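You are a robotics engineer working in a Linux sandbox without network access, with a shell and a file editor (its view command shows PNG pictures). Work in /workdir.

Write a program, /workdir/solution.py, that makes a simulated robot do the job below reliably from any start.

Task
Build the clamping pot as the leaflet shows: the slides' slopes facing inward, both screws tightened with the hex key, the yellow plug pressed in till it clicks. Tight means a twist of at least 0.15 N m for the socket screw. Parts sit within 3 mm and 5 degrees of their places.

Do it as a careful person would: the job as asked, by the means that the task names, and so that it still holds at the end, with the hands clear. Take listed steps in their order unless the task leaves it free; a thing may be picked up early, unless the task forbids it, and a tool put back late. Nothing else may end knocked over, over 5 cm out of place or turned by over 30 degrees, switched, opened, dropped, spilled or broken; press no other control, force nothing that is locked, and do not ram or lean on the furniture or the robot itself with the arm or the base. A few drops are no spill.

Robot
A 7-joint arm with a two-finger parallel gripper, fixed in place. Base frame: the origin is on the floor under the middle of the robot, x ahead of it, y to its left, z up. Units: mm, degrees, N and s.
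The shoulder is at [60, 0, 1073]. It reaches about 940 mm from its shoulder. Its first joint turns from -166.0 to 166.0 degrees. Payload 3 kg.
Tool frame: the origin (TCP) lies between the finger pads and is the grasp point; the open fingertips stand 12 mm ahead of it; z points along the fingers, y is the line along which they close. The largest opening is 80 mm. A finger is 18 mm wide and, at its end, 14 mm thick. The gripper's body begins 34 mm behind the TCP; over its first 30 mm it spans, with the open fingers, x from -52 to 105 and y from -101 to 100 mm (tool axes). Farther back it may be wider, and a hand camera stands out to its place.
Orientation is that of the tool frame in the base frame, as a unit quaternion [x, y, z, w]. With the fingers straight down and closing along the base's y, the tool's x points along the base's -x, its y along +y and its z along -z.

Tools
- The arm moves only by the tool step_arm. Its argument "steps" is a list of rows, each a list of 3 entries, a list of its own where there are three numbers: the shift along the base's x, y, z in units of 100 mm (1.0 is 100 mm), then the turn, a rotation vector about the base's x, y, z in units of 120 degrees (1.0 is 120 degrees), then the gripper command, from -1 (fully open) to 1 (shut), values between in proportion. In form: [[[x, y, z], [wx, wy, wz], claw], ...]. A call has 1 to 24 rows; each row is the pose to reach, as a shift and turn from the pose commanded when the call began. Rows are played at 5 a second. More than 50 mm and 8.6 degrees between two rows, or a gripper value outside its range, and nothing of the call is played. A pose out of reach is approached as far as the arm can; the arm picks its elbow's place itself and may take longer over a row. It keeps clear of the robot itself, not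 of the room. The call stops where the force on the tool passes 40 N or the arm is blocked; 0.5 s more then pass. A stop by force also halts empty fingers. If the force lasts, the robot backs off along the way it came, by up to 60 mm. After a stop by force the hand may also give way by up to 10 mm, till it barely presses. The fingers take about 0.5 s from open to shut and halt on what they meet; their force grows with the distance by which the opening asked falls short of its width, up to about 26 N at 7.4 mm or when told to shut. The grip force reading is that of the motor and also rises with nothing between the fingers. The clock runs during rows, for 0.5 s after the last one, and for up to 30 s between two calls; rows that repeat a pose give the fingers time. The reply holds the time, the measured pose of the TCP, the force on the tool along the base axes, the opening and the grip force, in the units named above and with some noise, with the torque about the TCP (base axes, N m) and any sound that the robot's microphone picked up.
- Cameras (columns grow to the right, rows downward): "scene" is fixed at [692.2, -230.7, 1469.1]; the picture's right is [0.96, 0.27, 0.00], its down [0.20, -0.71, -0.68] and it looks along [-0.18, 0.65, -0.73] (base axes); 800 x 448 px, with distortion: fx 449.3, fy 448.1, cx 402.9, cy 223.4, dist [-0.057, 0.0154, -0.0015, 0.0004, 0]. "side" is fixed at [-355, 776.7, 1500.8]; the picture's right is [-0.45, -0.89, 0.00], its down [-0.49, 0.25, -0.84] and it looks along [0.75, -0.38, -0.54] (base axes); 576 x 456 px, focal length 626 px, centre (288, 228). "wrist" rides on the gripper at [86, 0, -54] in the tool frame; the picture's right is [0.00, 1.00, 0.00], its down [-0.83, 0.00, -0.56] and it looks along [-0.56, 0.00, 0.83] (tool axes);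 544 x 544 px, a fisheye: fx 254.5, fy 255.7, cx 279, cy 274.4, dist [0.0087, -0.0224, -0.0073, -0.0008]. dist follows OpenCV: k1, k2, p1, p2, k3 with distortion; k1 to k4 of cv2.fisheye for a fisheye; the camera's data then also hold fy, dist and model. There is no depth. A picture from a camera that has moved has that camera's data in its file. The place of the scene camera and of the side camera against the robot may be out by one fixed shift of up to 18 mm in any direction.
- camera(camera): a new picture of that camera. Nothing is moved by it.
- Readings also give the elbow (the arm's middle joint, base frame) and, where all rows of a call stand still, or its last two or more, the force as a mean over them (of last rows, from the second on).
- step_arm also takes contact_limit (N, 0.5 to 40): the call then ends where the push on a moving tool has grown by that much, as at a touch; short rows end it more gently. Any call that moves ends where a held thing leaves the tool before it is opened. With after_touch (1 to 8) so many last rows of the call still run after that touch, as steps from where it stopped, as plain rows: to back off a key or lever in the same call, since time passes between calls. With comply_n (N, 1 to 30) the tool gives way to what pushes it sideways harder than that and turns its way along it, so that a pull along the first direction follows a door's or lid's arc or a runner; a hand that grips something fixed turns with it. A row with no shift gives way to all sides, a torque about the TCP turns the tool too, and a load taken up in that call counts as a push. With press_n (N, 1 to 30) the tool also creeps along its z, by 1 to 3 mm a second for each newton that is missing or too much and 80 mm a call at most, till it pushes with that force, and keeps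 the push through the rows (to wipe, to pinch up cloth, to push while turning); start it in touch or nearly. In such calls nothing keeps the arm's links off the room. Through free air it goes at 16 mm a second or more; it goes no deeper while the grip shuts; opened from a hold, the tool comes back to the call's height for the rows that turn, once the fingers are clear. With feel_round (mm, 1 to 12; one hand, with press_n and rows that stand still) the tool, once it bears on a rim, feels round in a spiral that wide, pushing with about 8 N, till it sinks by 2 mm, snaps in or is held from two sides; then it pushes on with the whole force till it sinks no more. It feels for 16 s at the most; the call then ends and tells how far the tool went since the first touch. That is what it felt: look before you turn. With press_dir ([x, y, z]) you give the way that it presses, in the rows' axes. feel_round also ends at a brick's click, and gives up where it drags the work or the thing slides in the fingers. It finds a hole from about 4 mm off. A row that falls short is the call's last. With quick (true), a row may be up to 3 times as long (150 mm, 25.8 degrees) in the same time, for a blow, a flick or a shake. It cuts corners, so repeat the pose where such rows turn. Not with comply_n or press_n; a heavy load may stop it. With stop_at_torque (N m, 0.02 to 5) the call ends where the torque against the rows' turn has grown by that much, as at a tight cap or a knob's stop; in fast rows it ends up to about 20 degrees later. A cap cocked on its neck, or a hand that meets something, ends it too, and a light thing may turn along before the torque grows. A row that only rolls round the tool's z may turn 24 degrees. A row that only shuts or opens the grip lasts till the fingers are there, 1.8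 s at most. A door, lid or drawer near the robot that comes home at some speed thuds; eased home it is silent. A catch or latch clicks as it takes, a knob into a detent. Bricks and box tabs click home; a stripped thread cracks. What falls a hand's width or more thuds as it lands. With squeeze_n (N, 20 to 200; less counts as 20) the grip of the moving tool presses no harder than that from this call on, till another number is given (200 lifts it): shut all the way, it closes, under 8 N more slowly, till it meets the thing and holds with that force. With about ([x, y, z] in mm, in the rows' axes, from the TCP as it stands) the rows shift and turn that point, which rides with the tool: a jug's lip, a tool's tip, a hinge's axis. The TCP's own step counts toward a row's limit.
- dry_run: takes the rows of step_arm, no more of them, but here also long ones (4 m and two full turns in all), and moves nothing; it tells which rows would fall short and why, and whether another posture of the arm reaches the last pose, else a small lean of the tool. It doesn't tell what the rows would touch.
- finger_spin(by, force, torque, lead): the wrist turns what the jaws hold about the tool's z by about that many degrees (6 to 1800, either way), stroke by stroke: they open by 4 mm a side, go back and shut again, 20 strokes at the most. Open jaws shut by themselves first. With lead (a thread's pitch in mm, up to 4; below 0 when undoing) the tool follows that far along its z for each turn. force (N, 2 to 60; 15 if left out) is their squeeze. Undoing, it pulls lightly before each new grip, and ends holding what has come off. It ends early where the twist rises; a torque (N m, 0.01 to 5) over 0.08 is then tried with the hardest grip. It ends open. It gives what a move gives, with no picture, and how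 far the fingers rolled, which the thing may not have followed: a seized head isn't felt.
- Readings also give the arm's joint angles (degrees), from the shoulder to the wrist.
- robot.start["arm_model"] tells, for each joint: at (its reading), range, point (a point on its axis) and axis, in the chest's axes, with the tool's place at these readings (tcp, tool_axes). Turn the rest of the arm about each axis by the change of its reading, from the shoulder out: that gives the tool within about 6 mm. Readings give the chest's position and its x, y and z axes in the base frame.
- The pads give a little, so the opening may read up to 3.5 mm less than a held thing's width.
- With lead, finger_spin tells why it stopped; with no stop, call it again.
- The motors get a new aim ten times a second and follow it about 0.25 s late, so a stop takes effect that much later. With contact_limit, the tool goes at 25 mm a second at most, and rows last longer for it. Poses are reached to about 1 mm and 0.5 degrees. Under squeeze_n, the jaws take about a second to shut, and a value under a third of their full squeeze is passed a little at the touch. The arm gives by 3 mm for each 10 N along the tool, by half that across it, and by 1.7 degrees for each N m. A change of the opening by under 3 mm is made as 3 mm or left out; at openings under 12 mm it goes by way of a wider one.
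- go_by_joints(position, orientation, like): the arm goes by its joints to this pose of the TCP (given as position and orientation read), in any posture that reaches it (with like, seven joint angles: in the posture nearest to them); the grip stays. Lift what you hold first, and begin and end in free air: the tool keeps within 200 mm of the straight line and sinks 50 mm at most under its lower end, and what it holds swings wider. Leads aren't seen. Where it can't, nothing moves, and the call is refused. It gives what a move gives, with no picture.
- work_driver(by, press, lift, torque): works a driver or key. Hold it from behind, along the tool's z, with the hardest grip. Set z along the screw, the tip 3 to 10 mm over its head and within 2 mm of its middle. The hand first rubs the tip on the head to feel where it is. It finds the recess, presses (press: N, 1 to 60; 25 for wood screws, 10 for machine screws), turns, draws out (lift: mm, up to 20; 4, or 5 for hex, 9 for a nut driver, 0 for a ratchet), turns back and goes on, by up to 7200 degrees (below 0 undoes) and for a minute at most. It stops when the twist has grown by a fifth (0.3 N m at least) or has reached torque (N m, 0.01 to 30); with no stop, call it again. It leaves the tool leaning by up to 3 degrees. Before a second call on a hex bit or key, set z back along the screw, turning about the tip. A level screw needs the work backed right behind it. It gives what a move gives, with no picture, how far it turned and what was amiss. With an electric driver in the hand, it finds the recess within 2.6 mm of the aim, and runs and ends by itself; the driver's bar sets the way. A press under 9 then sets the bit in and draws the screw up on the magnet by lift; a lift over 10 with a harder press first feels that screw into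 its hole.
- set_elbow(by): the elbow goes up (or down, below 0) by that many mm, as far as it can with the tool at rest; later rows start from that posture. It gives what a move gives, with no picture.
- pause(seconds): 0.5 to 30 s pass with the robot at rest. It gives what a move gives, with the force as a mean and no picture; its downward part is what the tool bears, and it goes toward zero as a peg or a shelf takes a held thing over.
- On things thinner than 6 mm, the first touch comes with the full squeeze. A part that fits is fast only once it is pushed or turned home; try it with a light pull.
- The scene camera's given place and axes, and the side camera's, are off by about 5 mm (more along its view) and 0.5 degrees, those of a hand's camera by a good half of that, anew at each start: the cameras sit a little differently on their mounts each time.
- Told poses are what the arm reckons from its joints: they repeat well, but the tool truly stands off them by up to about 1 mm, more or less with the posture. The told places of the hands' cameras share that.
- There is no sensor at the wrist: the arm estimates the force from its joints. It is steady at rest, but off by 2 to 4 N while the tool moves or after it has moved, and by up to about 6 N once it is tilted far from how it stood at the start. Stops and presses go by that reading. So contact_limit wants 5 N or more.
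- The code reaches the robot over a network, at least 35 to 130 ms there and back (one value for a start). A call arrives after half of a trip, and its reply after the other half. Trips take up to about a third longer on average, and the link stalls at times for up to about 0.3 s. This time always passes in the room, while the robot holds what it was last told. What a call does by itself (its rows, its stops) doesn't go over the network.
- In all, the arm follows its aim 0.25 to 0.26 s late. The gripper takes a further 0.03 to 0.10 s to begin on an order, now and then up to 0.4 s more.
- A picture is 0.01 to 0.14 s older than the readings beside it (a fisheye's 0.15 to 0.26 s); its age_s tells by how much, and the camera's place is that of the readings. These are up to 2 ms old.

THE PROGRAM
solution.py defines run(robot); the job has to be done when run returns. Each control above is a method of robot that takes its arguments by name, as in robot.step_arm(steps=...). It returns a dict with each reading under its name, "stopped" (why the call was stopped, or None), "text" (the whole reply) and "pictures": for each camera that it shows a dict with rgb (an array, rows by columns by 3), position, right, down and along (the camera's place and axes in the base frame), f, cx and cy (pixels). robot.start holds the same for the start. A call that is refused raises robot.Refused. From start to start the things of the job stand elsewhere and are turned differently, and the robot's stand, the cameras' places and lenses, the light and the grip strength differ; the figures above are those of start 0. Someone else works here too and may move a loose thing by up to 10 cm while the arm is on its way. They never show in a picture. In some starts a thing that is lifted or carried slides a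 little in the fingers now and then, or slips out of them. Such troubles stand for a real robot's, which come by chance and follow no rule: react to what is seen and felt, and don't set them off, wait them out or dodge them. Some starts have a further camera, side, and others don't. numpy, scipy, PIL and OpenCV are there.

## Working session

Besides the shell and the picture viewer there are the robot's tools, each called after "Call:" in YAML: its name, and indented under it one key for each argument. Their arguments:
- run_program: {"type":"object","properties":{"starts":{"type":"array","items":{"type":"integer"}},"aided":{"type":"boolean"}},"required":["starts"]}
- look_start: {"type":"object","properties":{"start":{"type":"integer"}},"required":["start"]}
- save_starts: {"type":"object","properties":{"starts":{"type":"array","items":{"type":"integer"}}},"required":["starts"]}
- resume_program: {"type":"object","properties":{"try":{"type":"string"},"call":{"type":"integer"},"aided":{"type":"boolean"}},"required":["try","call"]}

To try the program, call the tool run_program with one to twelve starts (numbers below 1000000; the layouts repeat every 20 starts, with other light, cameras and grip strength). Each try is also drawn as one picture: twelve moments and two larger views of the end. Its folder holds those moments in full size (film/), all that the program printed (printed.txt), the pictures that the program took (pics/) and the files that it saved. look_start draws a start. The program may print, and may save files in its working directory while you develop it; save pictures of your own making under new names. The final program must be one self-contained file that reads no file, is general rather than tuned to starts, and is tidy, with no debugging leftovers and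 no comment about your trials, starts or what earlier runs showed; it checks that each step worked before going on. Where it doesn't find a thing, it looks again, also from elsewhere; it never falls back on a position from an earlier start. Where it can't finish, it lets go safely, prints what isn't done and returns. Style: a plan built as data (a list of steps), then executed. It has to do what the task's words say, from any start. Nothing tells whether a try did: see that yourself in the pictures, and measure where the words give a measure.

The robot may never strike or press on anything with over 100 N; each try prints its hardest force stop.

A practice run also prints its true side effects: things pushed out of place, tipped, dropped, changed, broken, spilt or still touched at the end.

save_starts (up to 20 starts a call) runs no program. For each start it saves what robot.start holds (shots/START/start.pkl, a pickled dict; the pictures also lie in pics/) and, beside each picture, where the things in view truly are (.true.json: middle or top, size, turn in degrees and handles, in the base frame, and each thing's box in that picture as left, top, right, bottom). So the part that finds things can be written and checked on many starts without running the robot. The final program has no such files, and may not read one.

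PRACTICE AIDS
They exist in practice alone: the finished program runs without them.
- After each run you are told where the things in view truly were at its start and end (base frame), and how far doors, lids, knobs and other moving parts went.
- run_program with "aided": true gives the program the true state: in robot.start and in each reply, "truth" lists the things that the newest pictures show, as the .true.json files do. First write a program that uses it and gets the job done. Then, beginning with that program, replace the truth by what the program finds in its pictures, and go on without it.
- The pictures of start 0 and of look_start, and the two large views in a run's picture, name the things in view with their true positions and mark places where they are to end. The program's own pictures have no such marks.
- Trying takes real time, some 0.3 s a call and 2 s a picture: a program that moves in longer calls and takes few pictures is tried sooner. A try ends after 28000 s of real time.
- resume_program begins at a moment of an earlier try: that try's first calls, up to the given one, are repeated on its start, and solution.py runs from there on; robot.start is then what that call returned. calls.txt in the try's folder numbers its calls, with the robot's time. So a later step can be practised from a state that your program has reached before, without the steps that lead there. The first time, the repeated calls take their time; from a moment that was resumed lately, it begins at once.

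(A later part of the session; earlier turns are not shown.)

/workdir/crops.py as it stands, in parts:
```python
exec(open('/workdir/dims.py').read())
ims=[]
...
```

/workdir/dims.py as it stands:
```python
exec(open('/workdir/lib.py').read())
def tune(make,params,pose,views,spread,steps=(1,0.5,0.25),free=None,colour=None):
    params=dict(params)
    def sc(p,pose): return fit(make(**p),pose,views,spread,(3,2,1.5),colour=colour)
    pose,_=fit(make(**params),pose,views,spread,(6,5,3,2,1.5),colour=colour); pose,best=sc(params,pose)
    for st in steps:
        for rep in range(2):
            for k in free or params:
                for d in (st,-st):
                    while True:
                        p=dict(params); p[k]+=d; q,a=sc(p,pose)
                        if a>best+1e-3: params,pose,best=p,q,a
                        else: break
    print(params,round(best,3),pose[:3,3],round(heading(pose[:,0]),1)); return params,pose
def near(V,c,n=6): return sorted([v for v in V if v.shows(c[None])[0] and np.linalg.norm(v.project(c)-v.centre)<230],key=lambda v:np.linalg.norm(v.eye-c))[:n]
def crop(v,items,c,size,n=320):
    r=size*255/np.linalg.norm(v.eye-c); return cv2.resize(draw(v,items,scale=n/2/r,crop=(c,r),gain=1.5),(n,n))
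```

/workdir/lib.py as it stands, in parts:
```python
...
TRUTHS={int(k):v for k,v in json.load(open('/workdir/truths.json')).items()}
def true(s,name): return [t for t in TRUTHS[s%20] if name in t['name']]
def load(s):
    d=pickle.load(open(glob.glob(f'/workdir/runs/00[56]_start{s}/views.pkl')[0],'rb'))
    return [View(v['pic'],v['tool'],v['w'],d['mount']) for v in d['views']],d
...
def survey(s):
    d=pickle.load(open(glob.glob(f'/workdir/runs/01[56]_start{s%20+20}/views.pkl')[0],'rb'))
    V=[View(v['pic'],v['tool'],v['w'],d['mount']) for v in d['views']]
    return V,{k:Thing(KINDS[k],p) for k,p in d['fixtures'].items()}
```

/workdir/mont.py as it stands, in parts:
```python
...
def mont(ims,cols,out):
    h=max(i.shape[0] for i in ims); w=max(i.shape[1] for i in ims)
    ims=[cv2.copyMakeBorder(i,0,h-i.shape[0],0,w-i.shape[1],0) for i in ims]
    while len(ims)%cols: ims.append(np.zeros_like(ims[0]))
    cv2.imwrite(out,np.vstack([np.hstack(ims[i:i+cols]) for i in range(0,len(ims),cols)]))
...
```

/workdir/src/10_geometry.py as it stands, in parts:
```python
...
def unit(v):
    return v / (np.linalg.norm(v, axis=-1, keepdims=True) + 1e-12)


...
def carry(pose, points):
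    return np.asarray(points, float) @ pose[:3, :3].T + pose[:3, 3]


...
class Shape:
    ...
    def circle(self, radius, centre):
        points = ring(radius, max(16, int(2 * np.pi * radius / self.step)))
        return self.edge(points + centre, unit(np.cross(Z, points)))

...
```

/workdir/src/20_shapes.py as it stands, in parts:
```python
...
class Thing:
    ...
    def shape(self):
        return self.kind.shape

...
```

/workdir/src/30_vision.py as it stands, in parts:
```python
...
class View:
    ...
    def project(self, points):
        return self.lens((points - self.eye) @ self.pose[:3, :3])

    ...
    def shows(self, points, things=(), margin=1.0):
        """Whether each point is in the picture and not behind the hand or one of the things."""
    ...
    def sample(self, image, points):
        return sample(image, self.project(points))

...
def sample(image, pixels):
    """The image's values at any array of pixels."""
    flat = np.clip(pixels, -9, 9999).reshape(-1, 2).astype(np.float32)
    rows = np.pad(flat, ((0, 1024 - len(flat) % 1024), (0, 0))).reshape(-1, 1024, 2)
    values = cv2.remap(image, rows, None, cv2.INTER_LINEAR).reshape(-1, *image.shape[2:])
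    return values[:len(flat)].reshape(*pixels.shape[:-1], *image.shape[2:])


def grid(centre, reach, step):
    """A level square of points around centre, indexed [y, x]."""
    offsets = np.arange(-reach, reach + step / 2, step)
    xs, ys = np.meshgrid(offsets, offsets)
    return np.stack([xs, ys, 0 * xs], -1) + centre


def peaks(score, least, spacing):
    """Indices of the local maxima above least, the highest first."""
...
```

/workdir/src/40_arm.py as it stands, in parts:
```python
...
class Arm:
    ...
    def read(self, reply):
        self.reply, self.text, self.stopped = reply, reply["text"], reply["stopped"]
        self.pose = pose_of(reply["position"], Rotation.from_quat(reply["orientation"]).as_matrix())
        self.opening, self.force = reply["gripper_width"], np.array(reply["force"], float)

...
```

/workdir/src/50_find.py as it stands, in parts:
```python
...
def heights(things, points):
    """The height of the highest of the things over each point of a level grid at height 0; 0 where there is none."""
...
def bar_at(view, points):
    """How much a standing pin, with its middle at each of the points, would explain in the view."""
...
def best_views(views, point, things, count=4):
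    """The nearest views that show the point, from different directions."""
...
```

View /tmp/a.png

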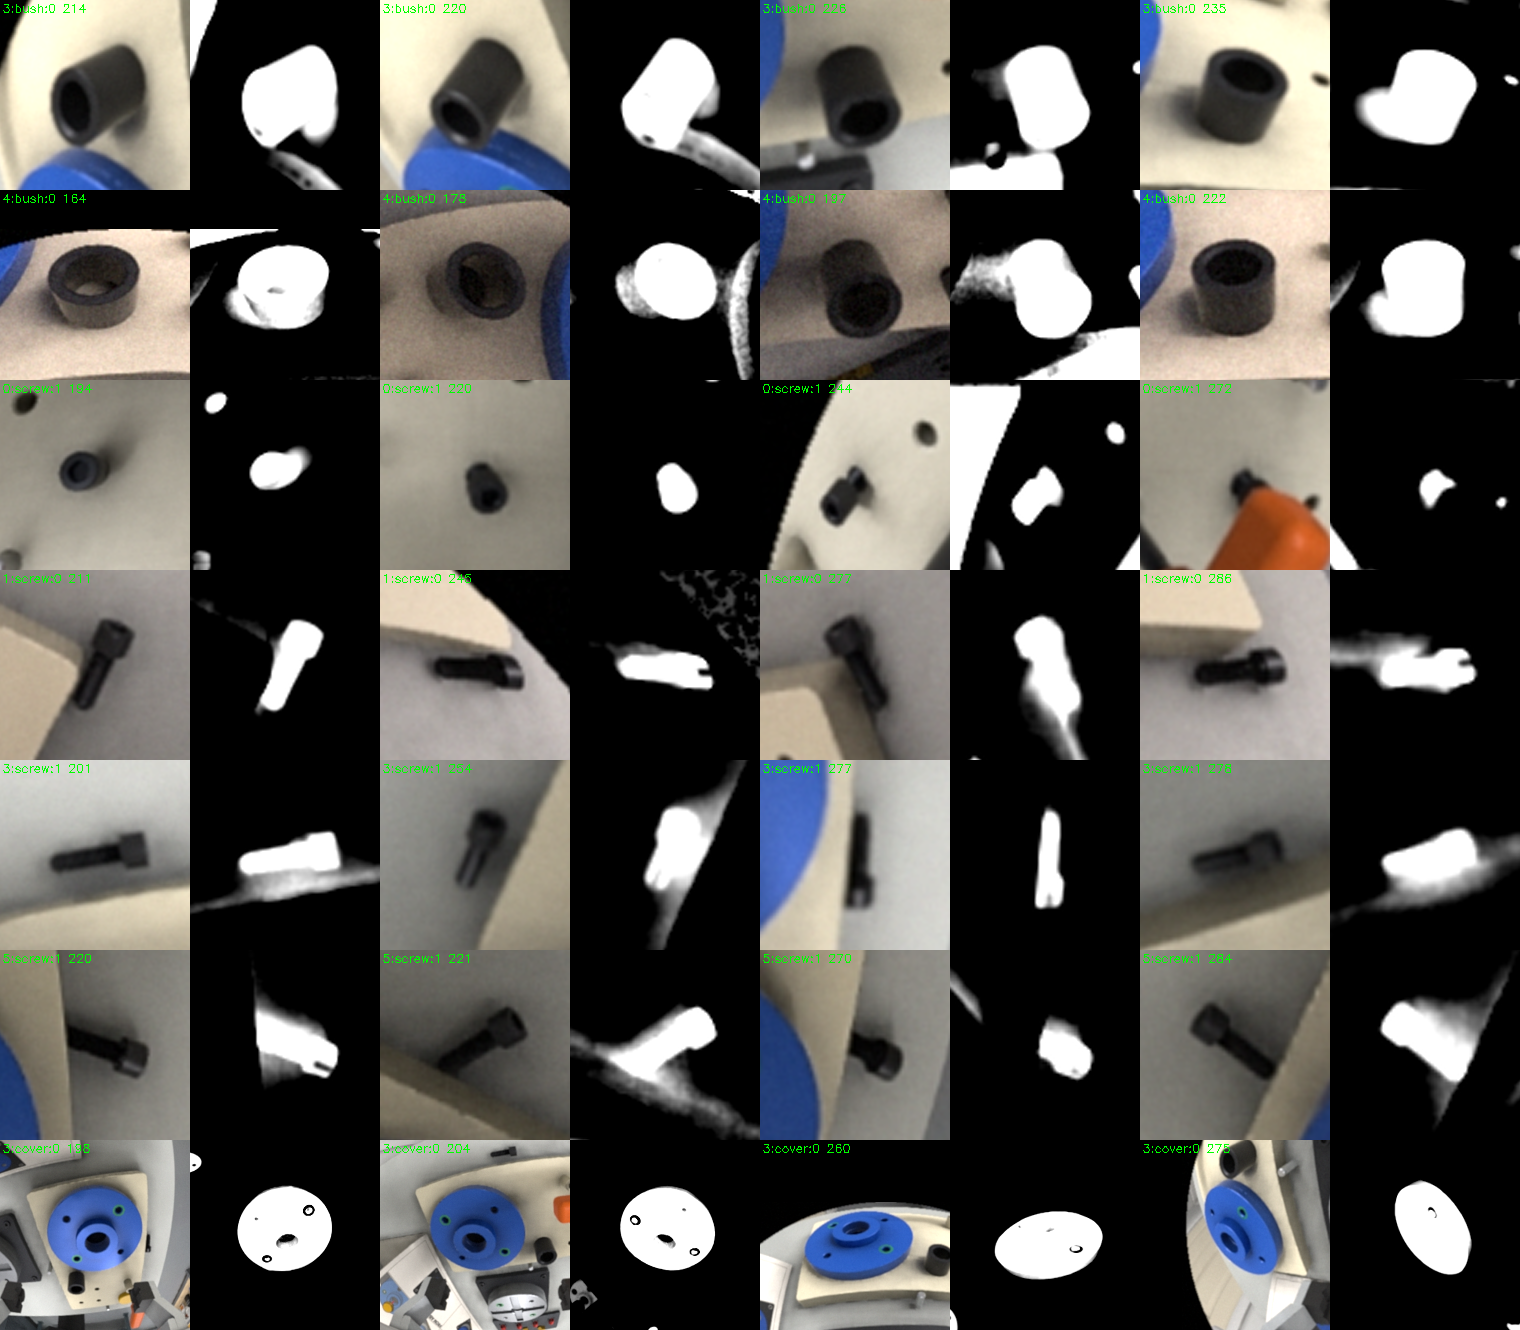

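```bash
cd /workdir && cat > /tmp/t.py <<'E'
exec(open('/workdir/dims.py').read())
ims=[]
for s in range(20):
  V,F=survey(s)
  for i,t in enumerate(true(s,'pin ') or [t for t in TRUTHS[s] if t['name']=='dowel pin']):
    c=np.array(t['centre'])
    if c[2]>758 or len(ims)>=12*9: continue
    W=best_views(V,c+Z*5,list(F.values()))
    for j in range(4):
        if j>=len(W): ims+=[np.zeros((125,125,3),np.uint8)]; continue
        v=W[j]; im=crop(v,[],c,28,125); cv2.putText(im,f'{s}:{i} {np.linalg.norm(v.eye-c):.0f}',(2,12),0,.4,(0,255,0)); ims.append(im)
mont(ims,12,'/tmp/a.png')
E
python3 /tmp/t.py
```

```text
(no output)
```

View /tmp/a.png

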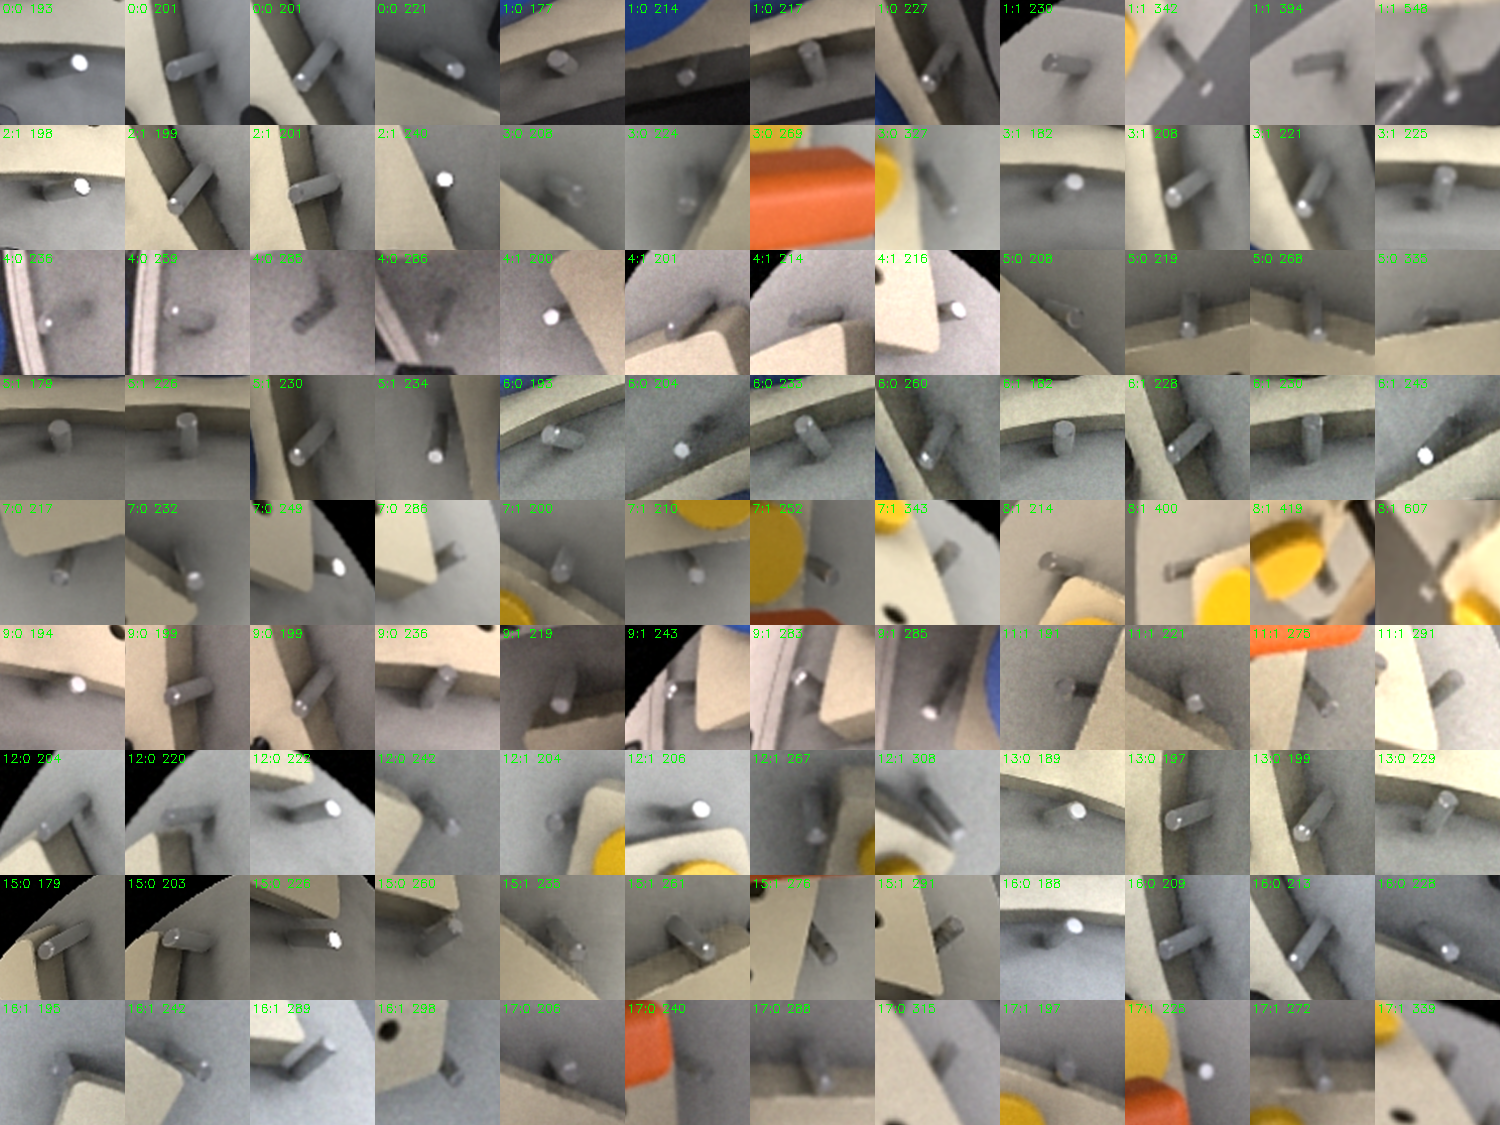

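```bash
cd /workdir && cat > /tmp/pf.py <<'E'
exec(open('/workdir/dims.py').read())
from multiprocessing import Pool
cv2.setNumThreads(1)
def feats(view,P):
    grey=np.log(view.smooth.mean(2)+12)
    g8=np.clip((grey-2.4)*75,0,255).astype(np.uint8); res=grey-(cv2.medianBlur(g8,21)/75+2.4+0.5/75).astype(np.float32)
    gx,gy=cv2.Sobel(grey,-1,1,0,ksize=3)/8,cv2.Sobel(grey,-1,0,1,ksize=3)/8; G=np.dstack([gx,gy])
    px=[view.project(P+Z*h) for h in (0,15,30)]
    across=unit(np.cross(P-view.eye,Z)); fw=np.cross(Z,across)
    side=view.project(P+Z*15+across)-px[1]; n=unit(side); t=n[...,::-1]*(-1,1)
    E=[]
    for sgn in (-1,1):
        g=np.mean([sample(G,px[0]+(px[2]-px[0])*u+sgn*4*side) for u in (.15,.4,.65,.9)],0)
        E.append(np.clip((abs((g*n).sum(-1))-abs((g*t).sum(-1)))/0.025,-1,1))
    sx=view.project(P+Z*30+across)-px[2]; sy=view.project(P+Z*30+fw)-px[2]
    R=[]
    for a in np.arange(8)*np.pi/4:
        d=np.cos(a)*sx+np.sin(a)*sy; n=unit(d); g=sample(G,px[2]+3.8*d)
        R.append(np.clip((-(g*n).sum(-1)-0.5*abs((g*n[...,::-1]*(-1,1)).sum(-1)))/0.025,-1,1))
    A=cv2.GaussianBlur(np.clip(abs(res)/0.15,0,1),(0,0),1.5); Rp=cv2.GaussianBlur(np.clip(res/0.2,-1,1),(0,0),1.2)
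    return np.stack([bar_at(view,P+Z*15),np.minimum(*E),(E[0]+E[1])/2,np.mean(R,0),sample(Rp,px[2]),sample(A,px[2]),sample(A,px[1]),sample(A,px[0]),-sample(Rp,px[0])],-1)
def one(s):
    V,F=survey(s); sup=list(F.values())
    P=grid(F['tray'].pose[:3,3]*(1,1,0),255,1.5); P[...,2]=heights(sup,P)
    others=[]
    for n in ('bush','screw','plug','cover','slide','spring'):
        for t in true(s,n): others.append((np.array(t['centre']),KINDS[n].radius*.9))
    others.append((carry(F['tray'].pose,(48,-58,0)),12))
    tot=np.zeros((*P.shape[:2],9),np.float32); cnt=np.zeros(P.shape[:2],np.float32)
    for v in V:
        c=(P+Z*15)[1::3,1::3]; sh=v.shows(c.reshape(-1,3),sup,-1).reshape(c.shape[:2])
        if not sh.any(): continue
        w=cv2.resize(sh.astype(np.float32),P.shape[1::-1])/(((P-v.eye)**2).sum(-1)+150**2)*300**2
        tot+=w[...,None]*feats(v,P); cnt+=w
    ok=P[...,2]<790
    for c,r in others: ok&=np.linalg.norm(P[...,:2]-c[:2],axis=-1)>r
    return (tot/(cnt[...,None]+.3)*ok[...,None]).astype(np.float16),P[0,0,:2]
if __name__=='__main__':
  with Pool(2) as p: pickle.dump(p.map(one,range(20)),open('/tmp/pf.pkl','wb'))
E
time OMP_NUM_THREADS=1 python3 /tmp/pf.py
cat > /tmp/pe.py <<'E'
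exec(open('/workdir/dims.py').read())
D=pickle.load(open('/tmp/pf.pkl','rb'))
def ev(name,f):
    ranks=[];marg=[]
    for s,(Fe,o) in enumerate(D):
        sc=cv2.blur(f(*np.moveaxis(Fe.astype(np.float32),-1,0)),(2,2)); pk=peaks(sc,0.05,8)[:60]
        T=[t for t in TRUTHS[s] if t['name']=='dowel pin']
        hit=[[np.linalg.norm(o+1.5*np.array(i[::-1])-t['centre'][:2]) for t in T] for i in pk]
        false=[sc[i] for i,h in zip(pk,hit) if min(h)>12]
        for j,t in enumerate(T):
            if t['centre'][2]>758: continue
            v=[sc[i] for i,h in zip(pk,hit) if h[j]<4]
            ranks.append(sum(x>v[0] for x in false) if v else 99); marg.append(v[0]/false[0] if v and false else 0)
    print(name,' '.join(map(str,ranks)),'med',round(np.median(marg),2),'min',round(min(marg),2))
ev('bar',lambda bar,mn,av,rim,top,at,am,af,ft:bar)
ev('mn',lambda bar,mn,av,rim,top,at,am,af,ft:mn)
ev('rim',lambda bar,mn,av,rim,top,at,am,af,ft:rim)
ev('top',lambda bar,mn,av,rim,top,at,am,af,ft:top)
ev('minA',lambda bar,mn,av,rim,top,at,am,af,ft:np.minimum(np.minimum(at,am),af))
ev('rim+av',lambda bar,mn,av,rim,top,at,am,af,ft:rim+av)
ev('rim+mn',lambda bar,mn,av,rim,top,at,am,af,ft:rim+mn)
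ev('2rim+av',lambda bar,mn,av,rim,top,at,am,af,ft:2*rim+av)
ev('rim*av',lambda bar,mn,av,rim,top,at,am,af,ft:np.sqrt(np.maximum(rim,0)*np.maximum(av,0)))
ev('rim*av*ft',lambda bar,mn,av,rim,top,at,am,af,ft:np.cbrt(np.maximum(rim,0)*np.maximum(av,0)*np.maximum(ft,0)))
ev('top*ft',lambda bar,mn,av,rim,top,at,am,af,ft:np.sqrt(np.maximum(top,0)*np.maximum(ft,0)))
E
python3 /tmp/pe.py
```

```text
bar 0 0 1 1 99 0 36 0 0 0 0 99 0 0 99 99 99 99 0 99 0 99 1 4 5 99 99 0 99 0 0 med 0.95 min 0
mn 3 2 2 18 99 1 38 99 1 0 1 1 8 12 1 10 99 99 15 99 8 3 3 2 5 99 99 0 4 2 1 med 0.67 min 0
rim 0 0 99 5 99 0 2 99 99 0 0 0 99 99 99 5 0 99 99 0 0 0 99 2 99 99 6 5 0 0 0 med 0.73 min 0
top 1 1 99 6 99 0 10 99 19 0 0 1 43 29 99 2 1 99 99 4 0 21 99 1 99 99 10 5 0 0 1 med 0.66 min 0
minA 99 99 7 99 99 99 10 99 99 99 99 99 13 99 3 99 99 99 12 99 99 99 99 99 99 99 99 99 99 99 99 med 0.0 min 0
rim+av 0 0 12 1 13 0 1 57 4 0 0 0 4 5 99 3 0 99 2 0 0 0 4 0 99 1 0 0 0 0 0 med 1.03 min 0
rim+mn 0 0 8 2 99 0 3 99 10 0 0 0 6 7 99 2 1 99 6 0 0 0 1 0 99 2 0 0 0 0 0 med 0.95 min 0
2rim+av 0 0 25 1 26 0 1 99 45 0 0 0 8 6 99 1 0 99 3 0 0 0 3 0 99 5 0 0 0 0 0 med 1.03 min 0
rim*av 0 0 99 1 99 0 1 99 99 0 0 0 41 11 99 1 0 99 31 0 0 0 16 0 99 23 0 0 0 0 0 med 1.15 min 0
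rim*av*ft 0 17 16 0 37 0 0 99 99 0 0 0 11 5 99 1 1 99 2 0 1 0 5 0 99 7 0 0 0 0 0 med 0.9 min 0
top*ft 2 99 11 4 99 1 0 99 99 0 0 5 56 17 99 23 11 99 56 0 9 7 99 0 99 29 31 12 7 1 1 med 0.62 min 0
real	0m37.371s
user	1m2.374s
sys	0m5.278s
```

```bash
cd /workdir && cat > /tmp/pv.py <<'E'
exec(open('/workdir/dims.py').read())
D=pickle.load(open('/tmp/pf.pkl','rb')); ims=[]
for s in (1,3,4,5,7,9,15,17):
    Fe,o=D[s]; bar,mn,av,rim,top,at,am,af,ft=np.moveaxis(Fe.astype(np.float32),-1,0)
    sc=cv2.blur(rim+av,(2,2)); im=cv2.cvtColor(np.clip(sc*300,0,255).astype(np.uint8),cv2.COLOR_GRAY2BGR)
    for t in TRUTHS[s]:
        if t['name']=='dowel pin': cv2.circle(im,tuple(((t['centre'][:2]-o)/1.5).round().astype(int).tolist()),9,(0,255,0) if t['centre'][2]<758 else (0,0,255))
    cv2.putText(im,str(s),(2,14),0,.5,(0,255,0)); ims.append(cv2.resize(im,(400,400)))
mont(ims,4,'/tmp/a.png')
E
python3 /tmp/pv.py
```

```text
(no output)
```

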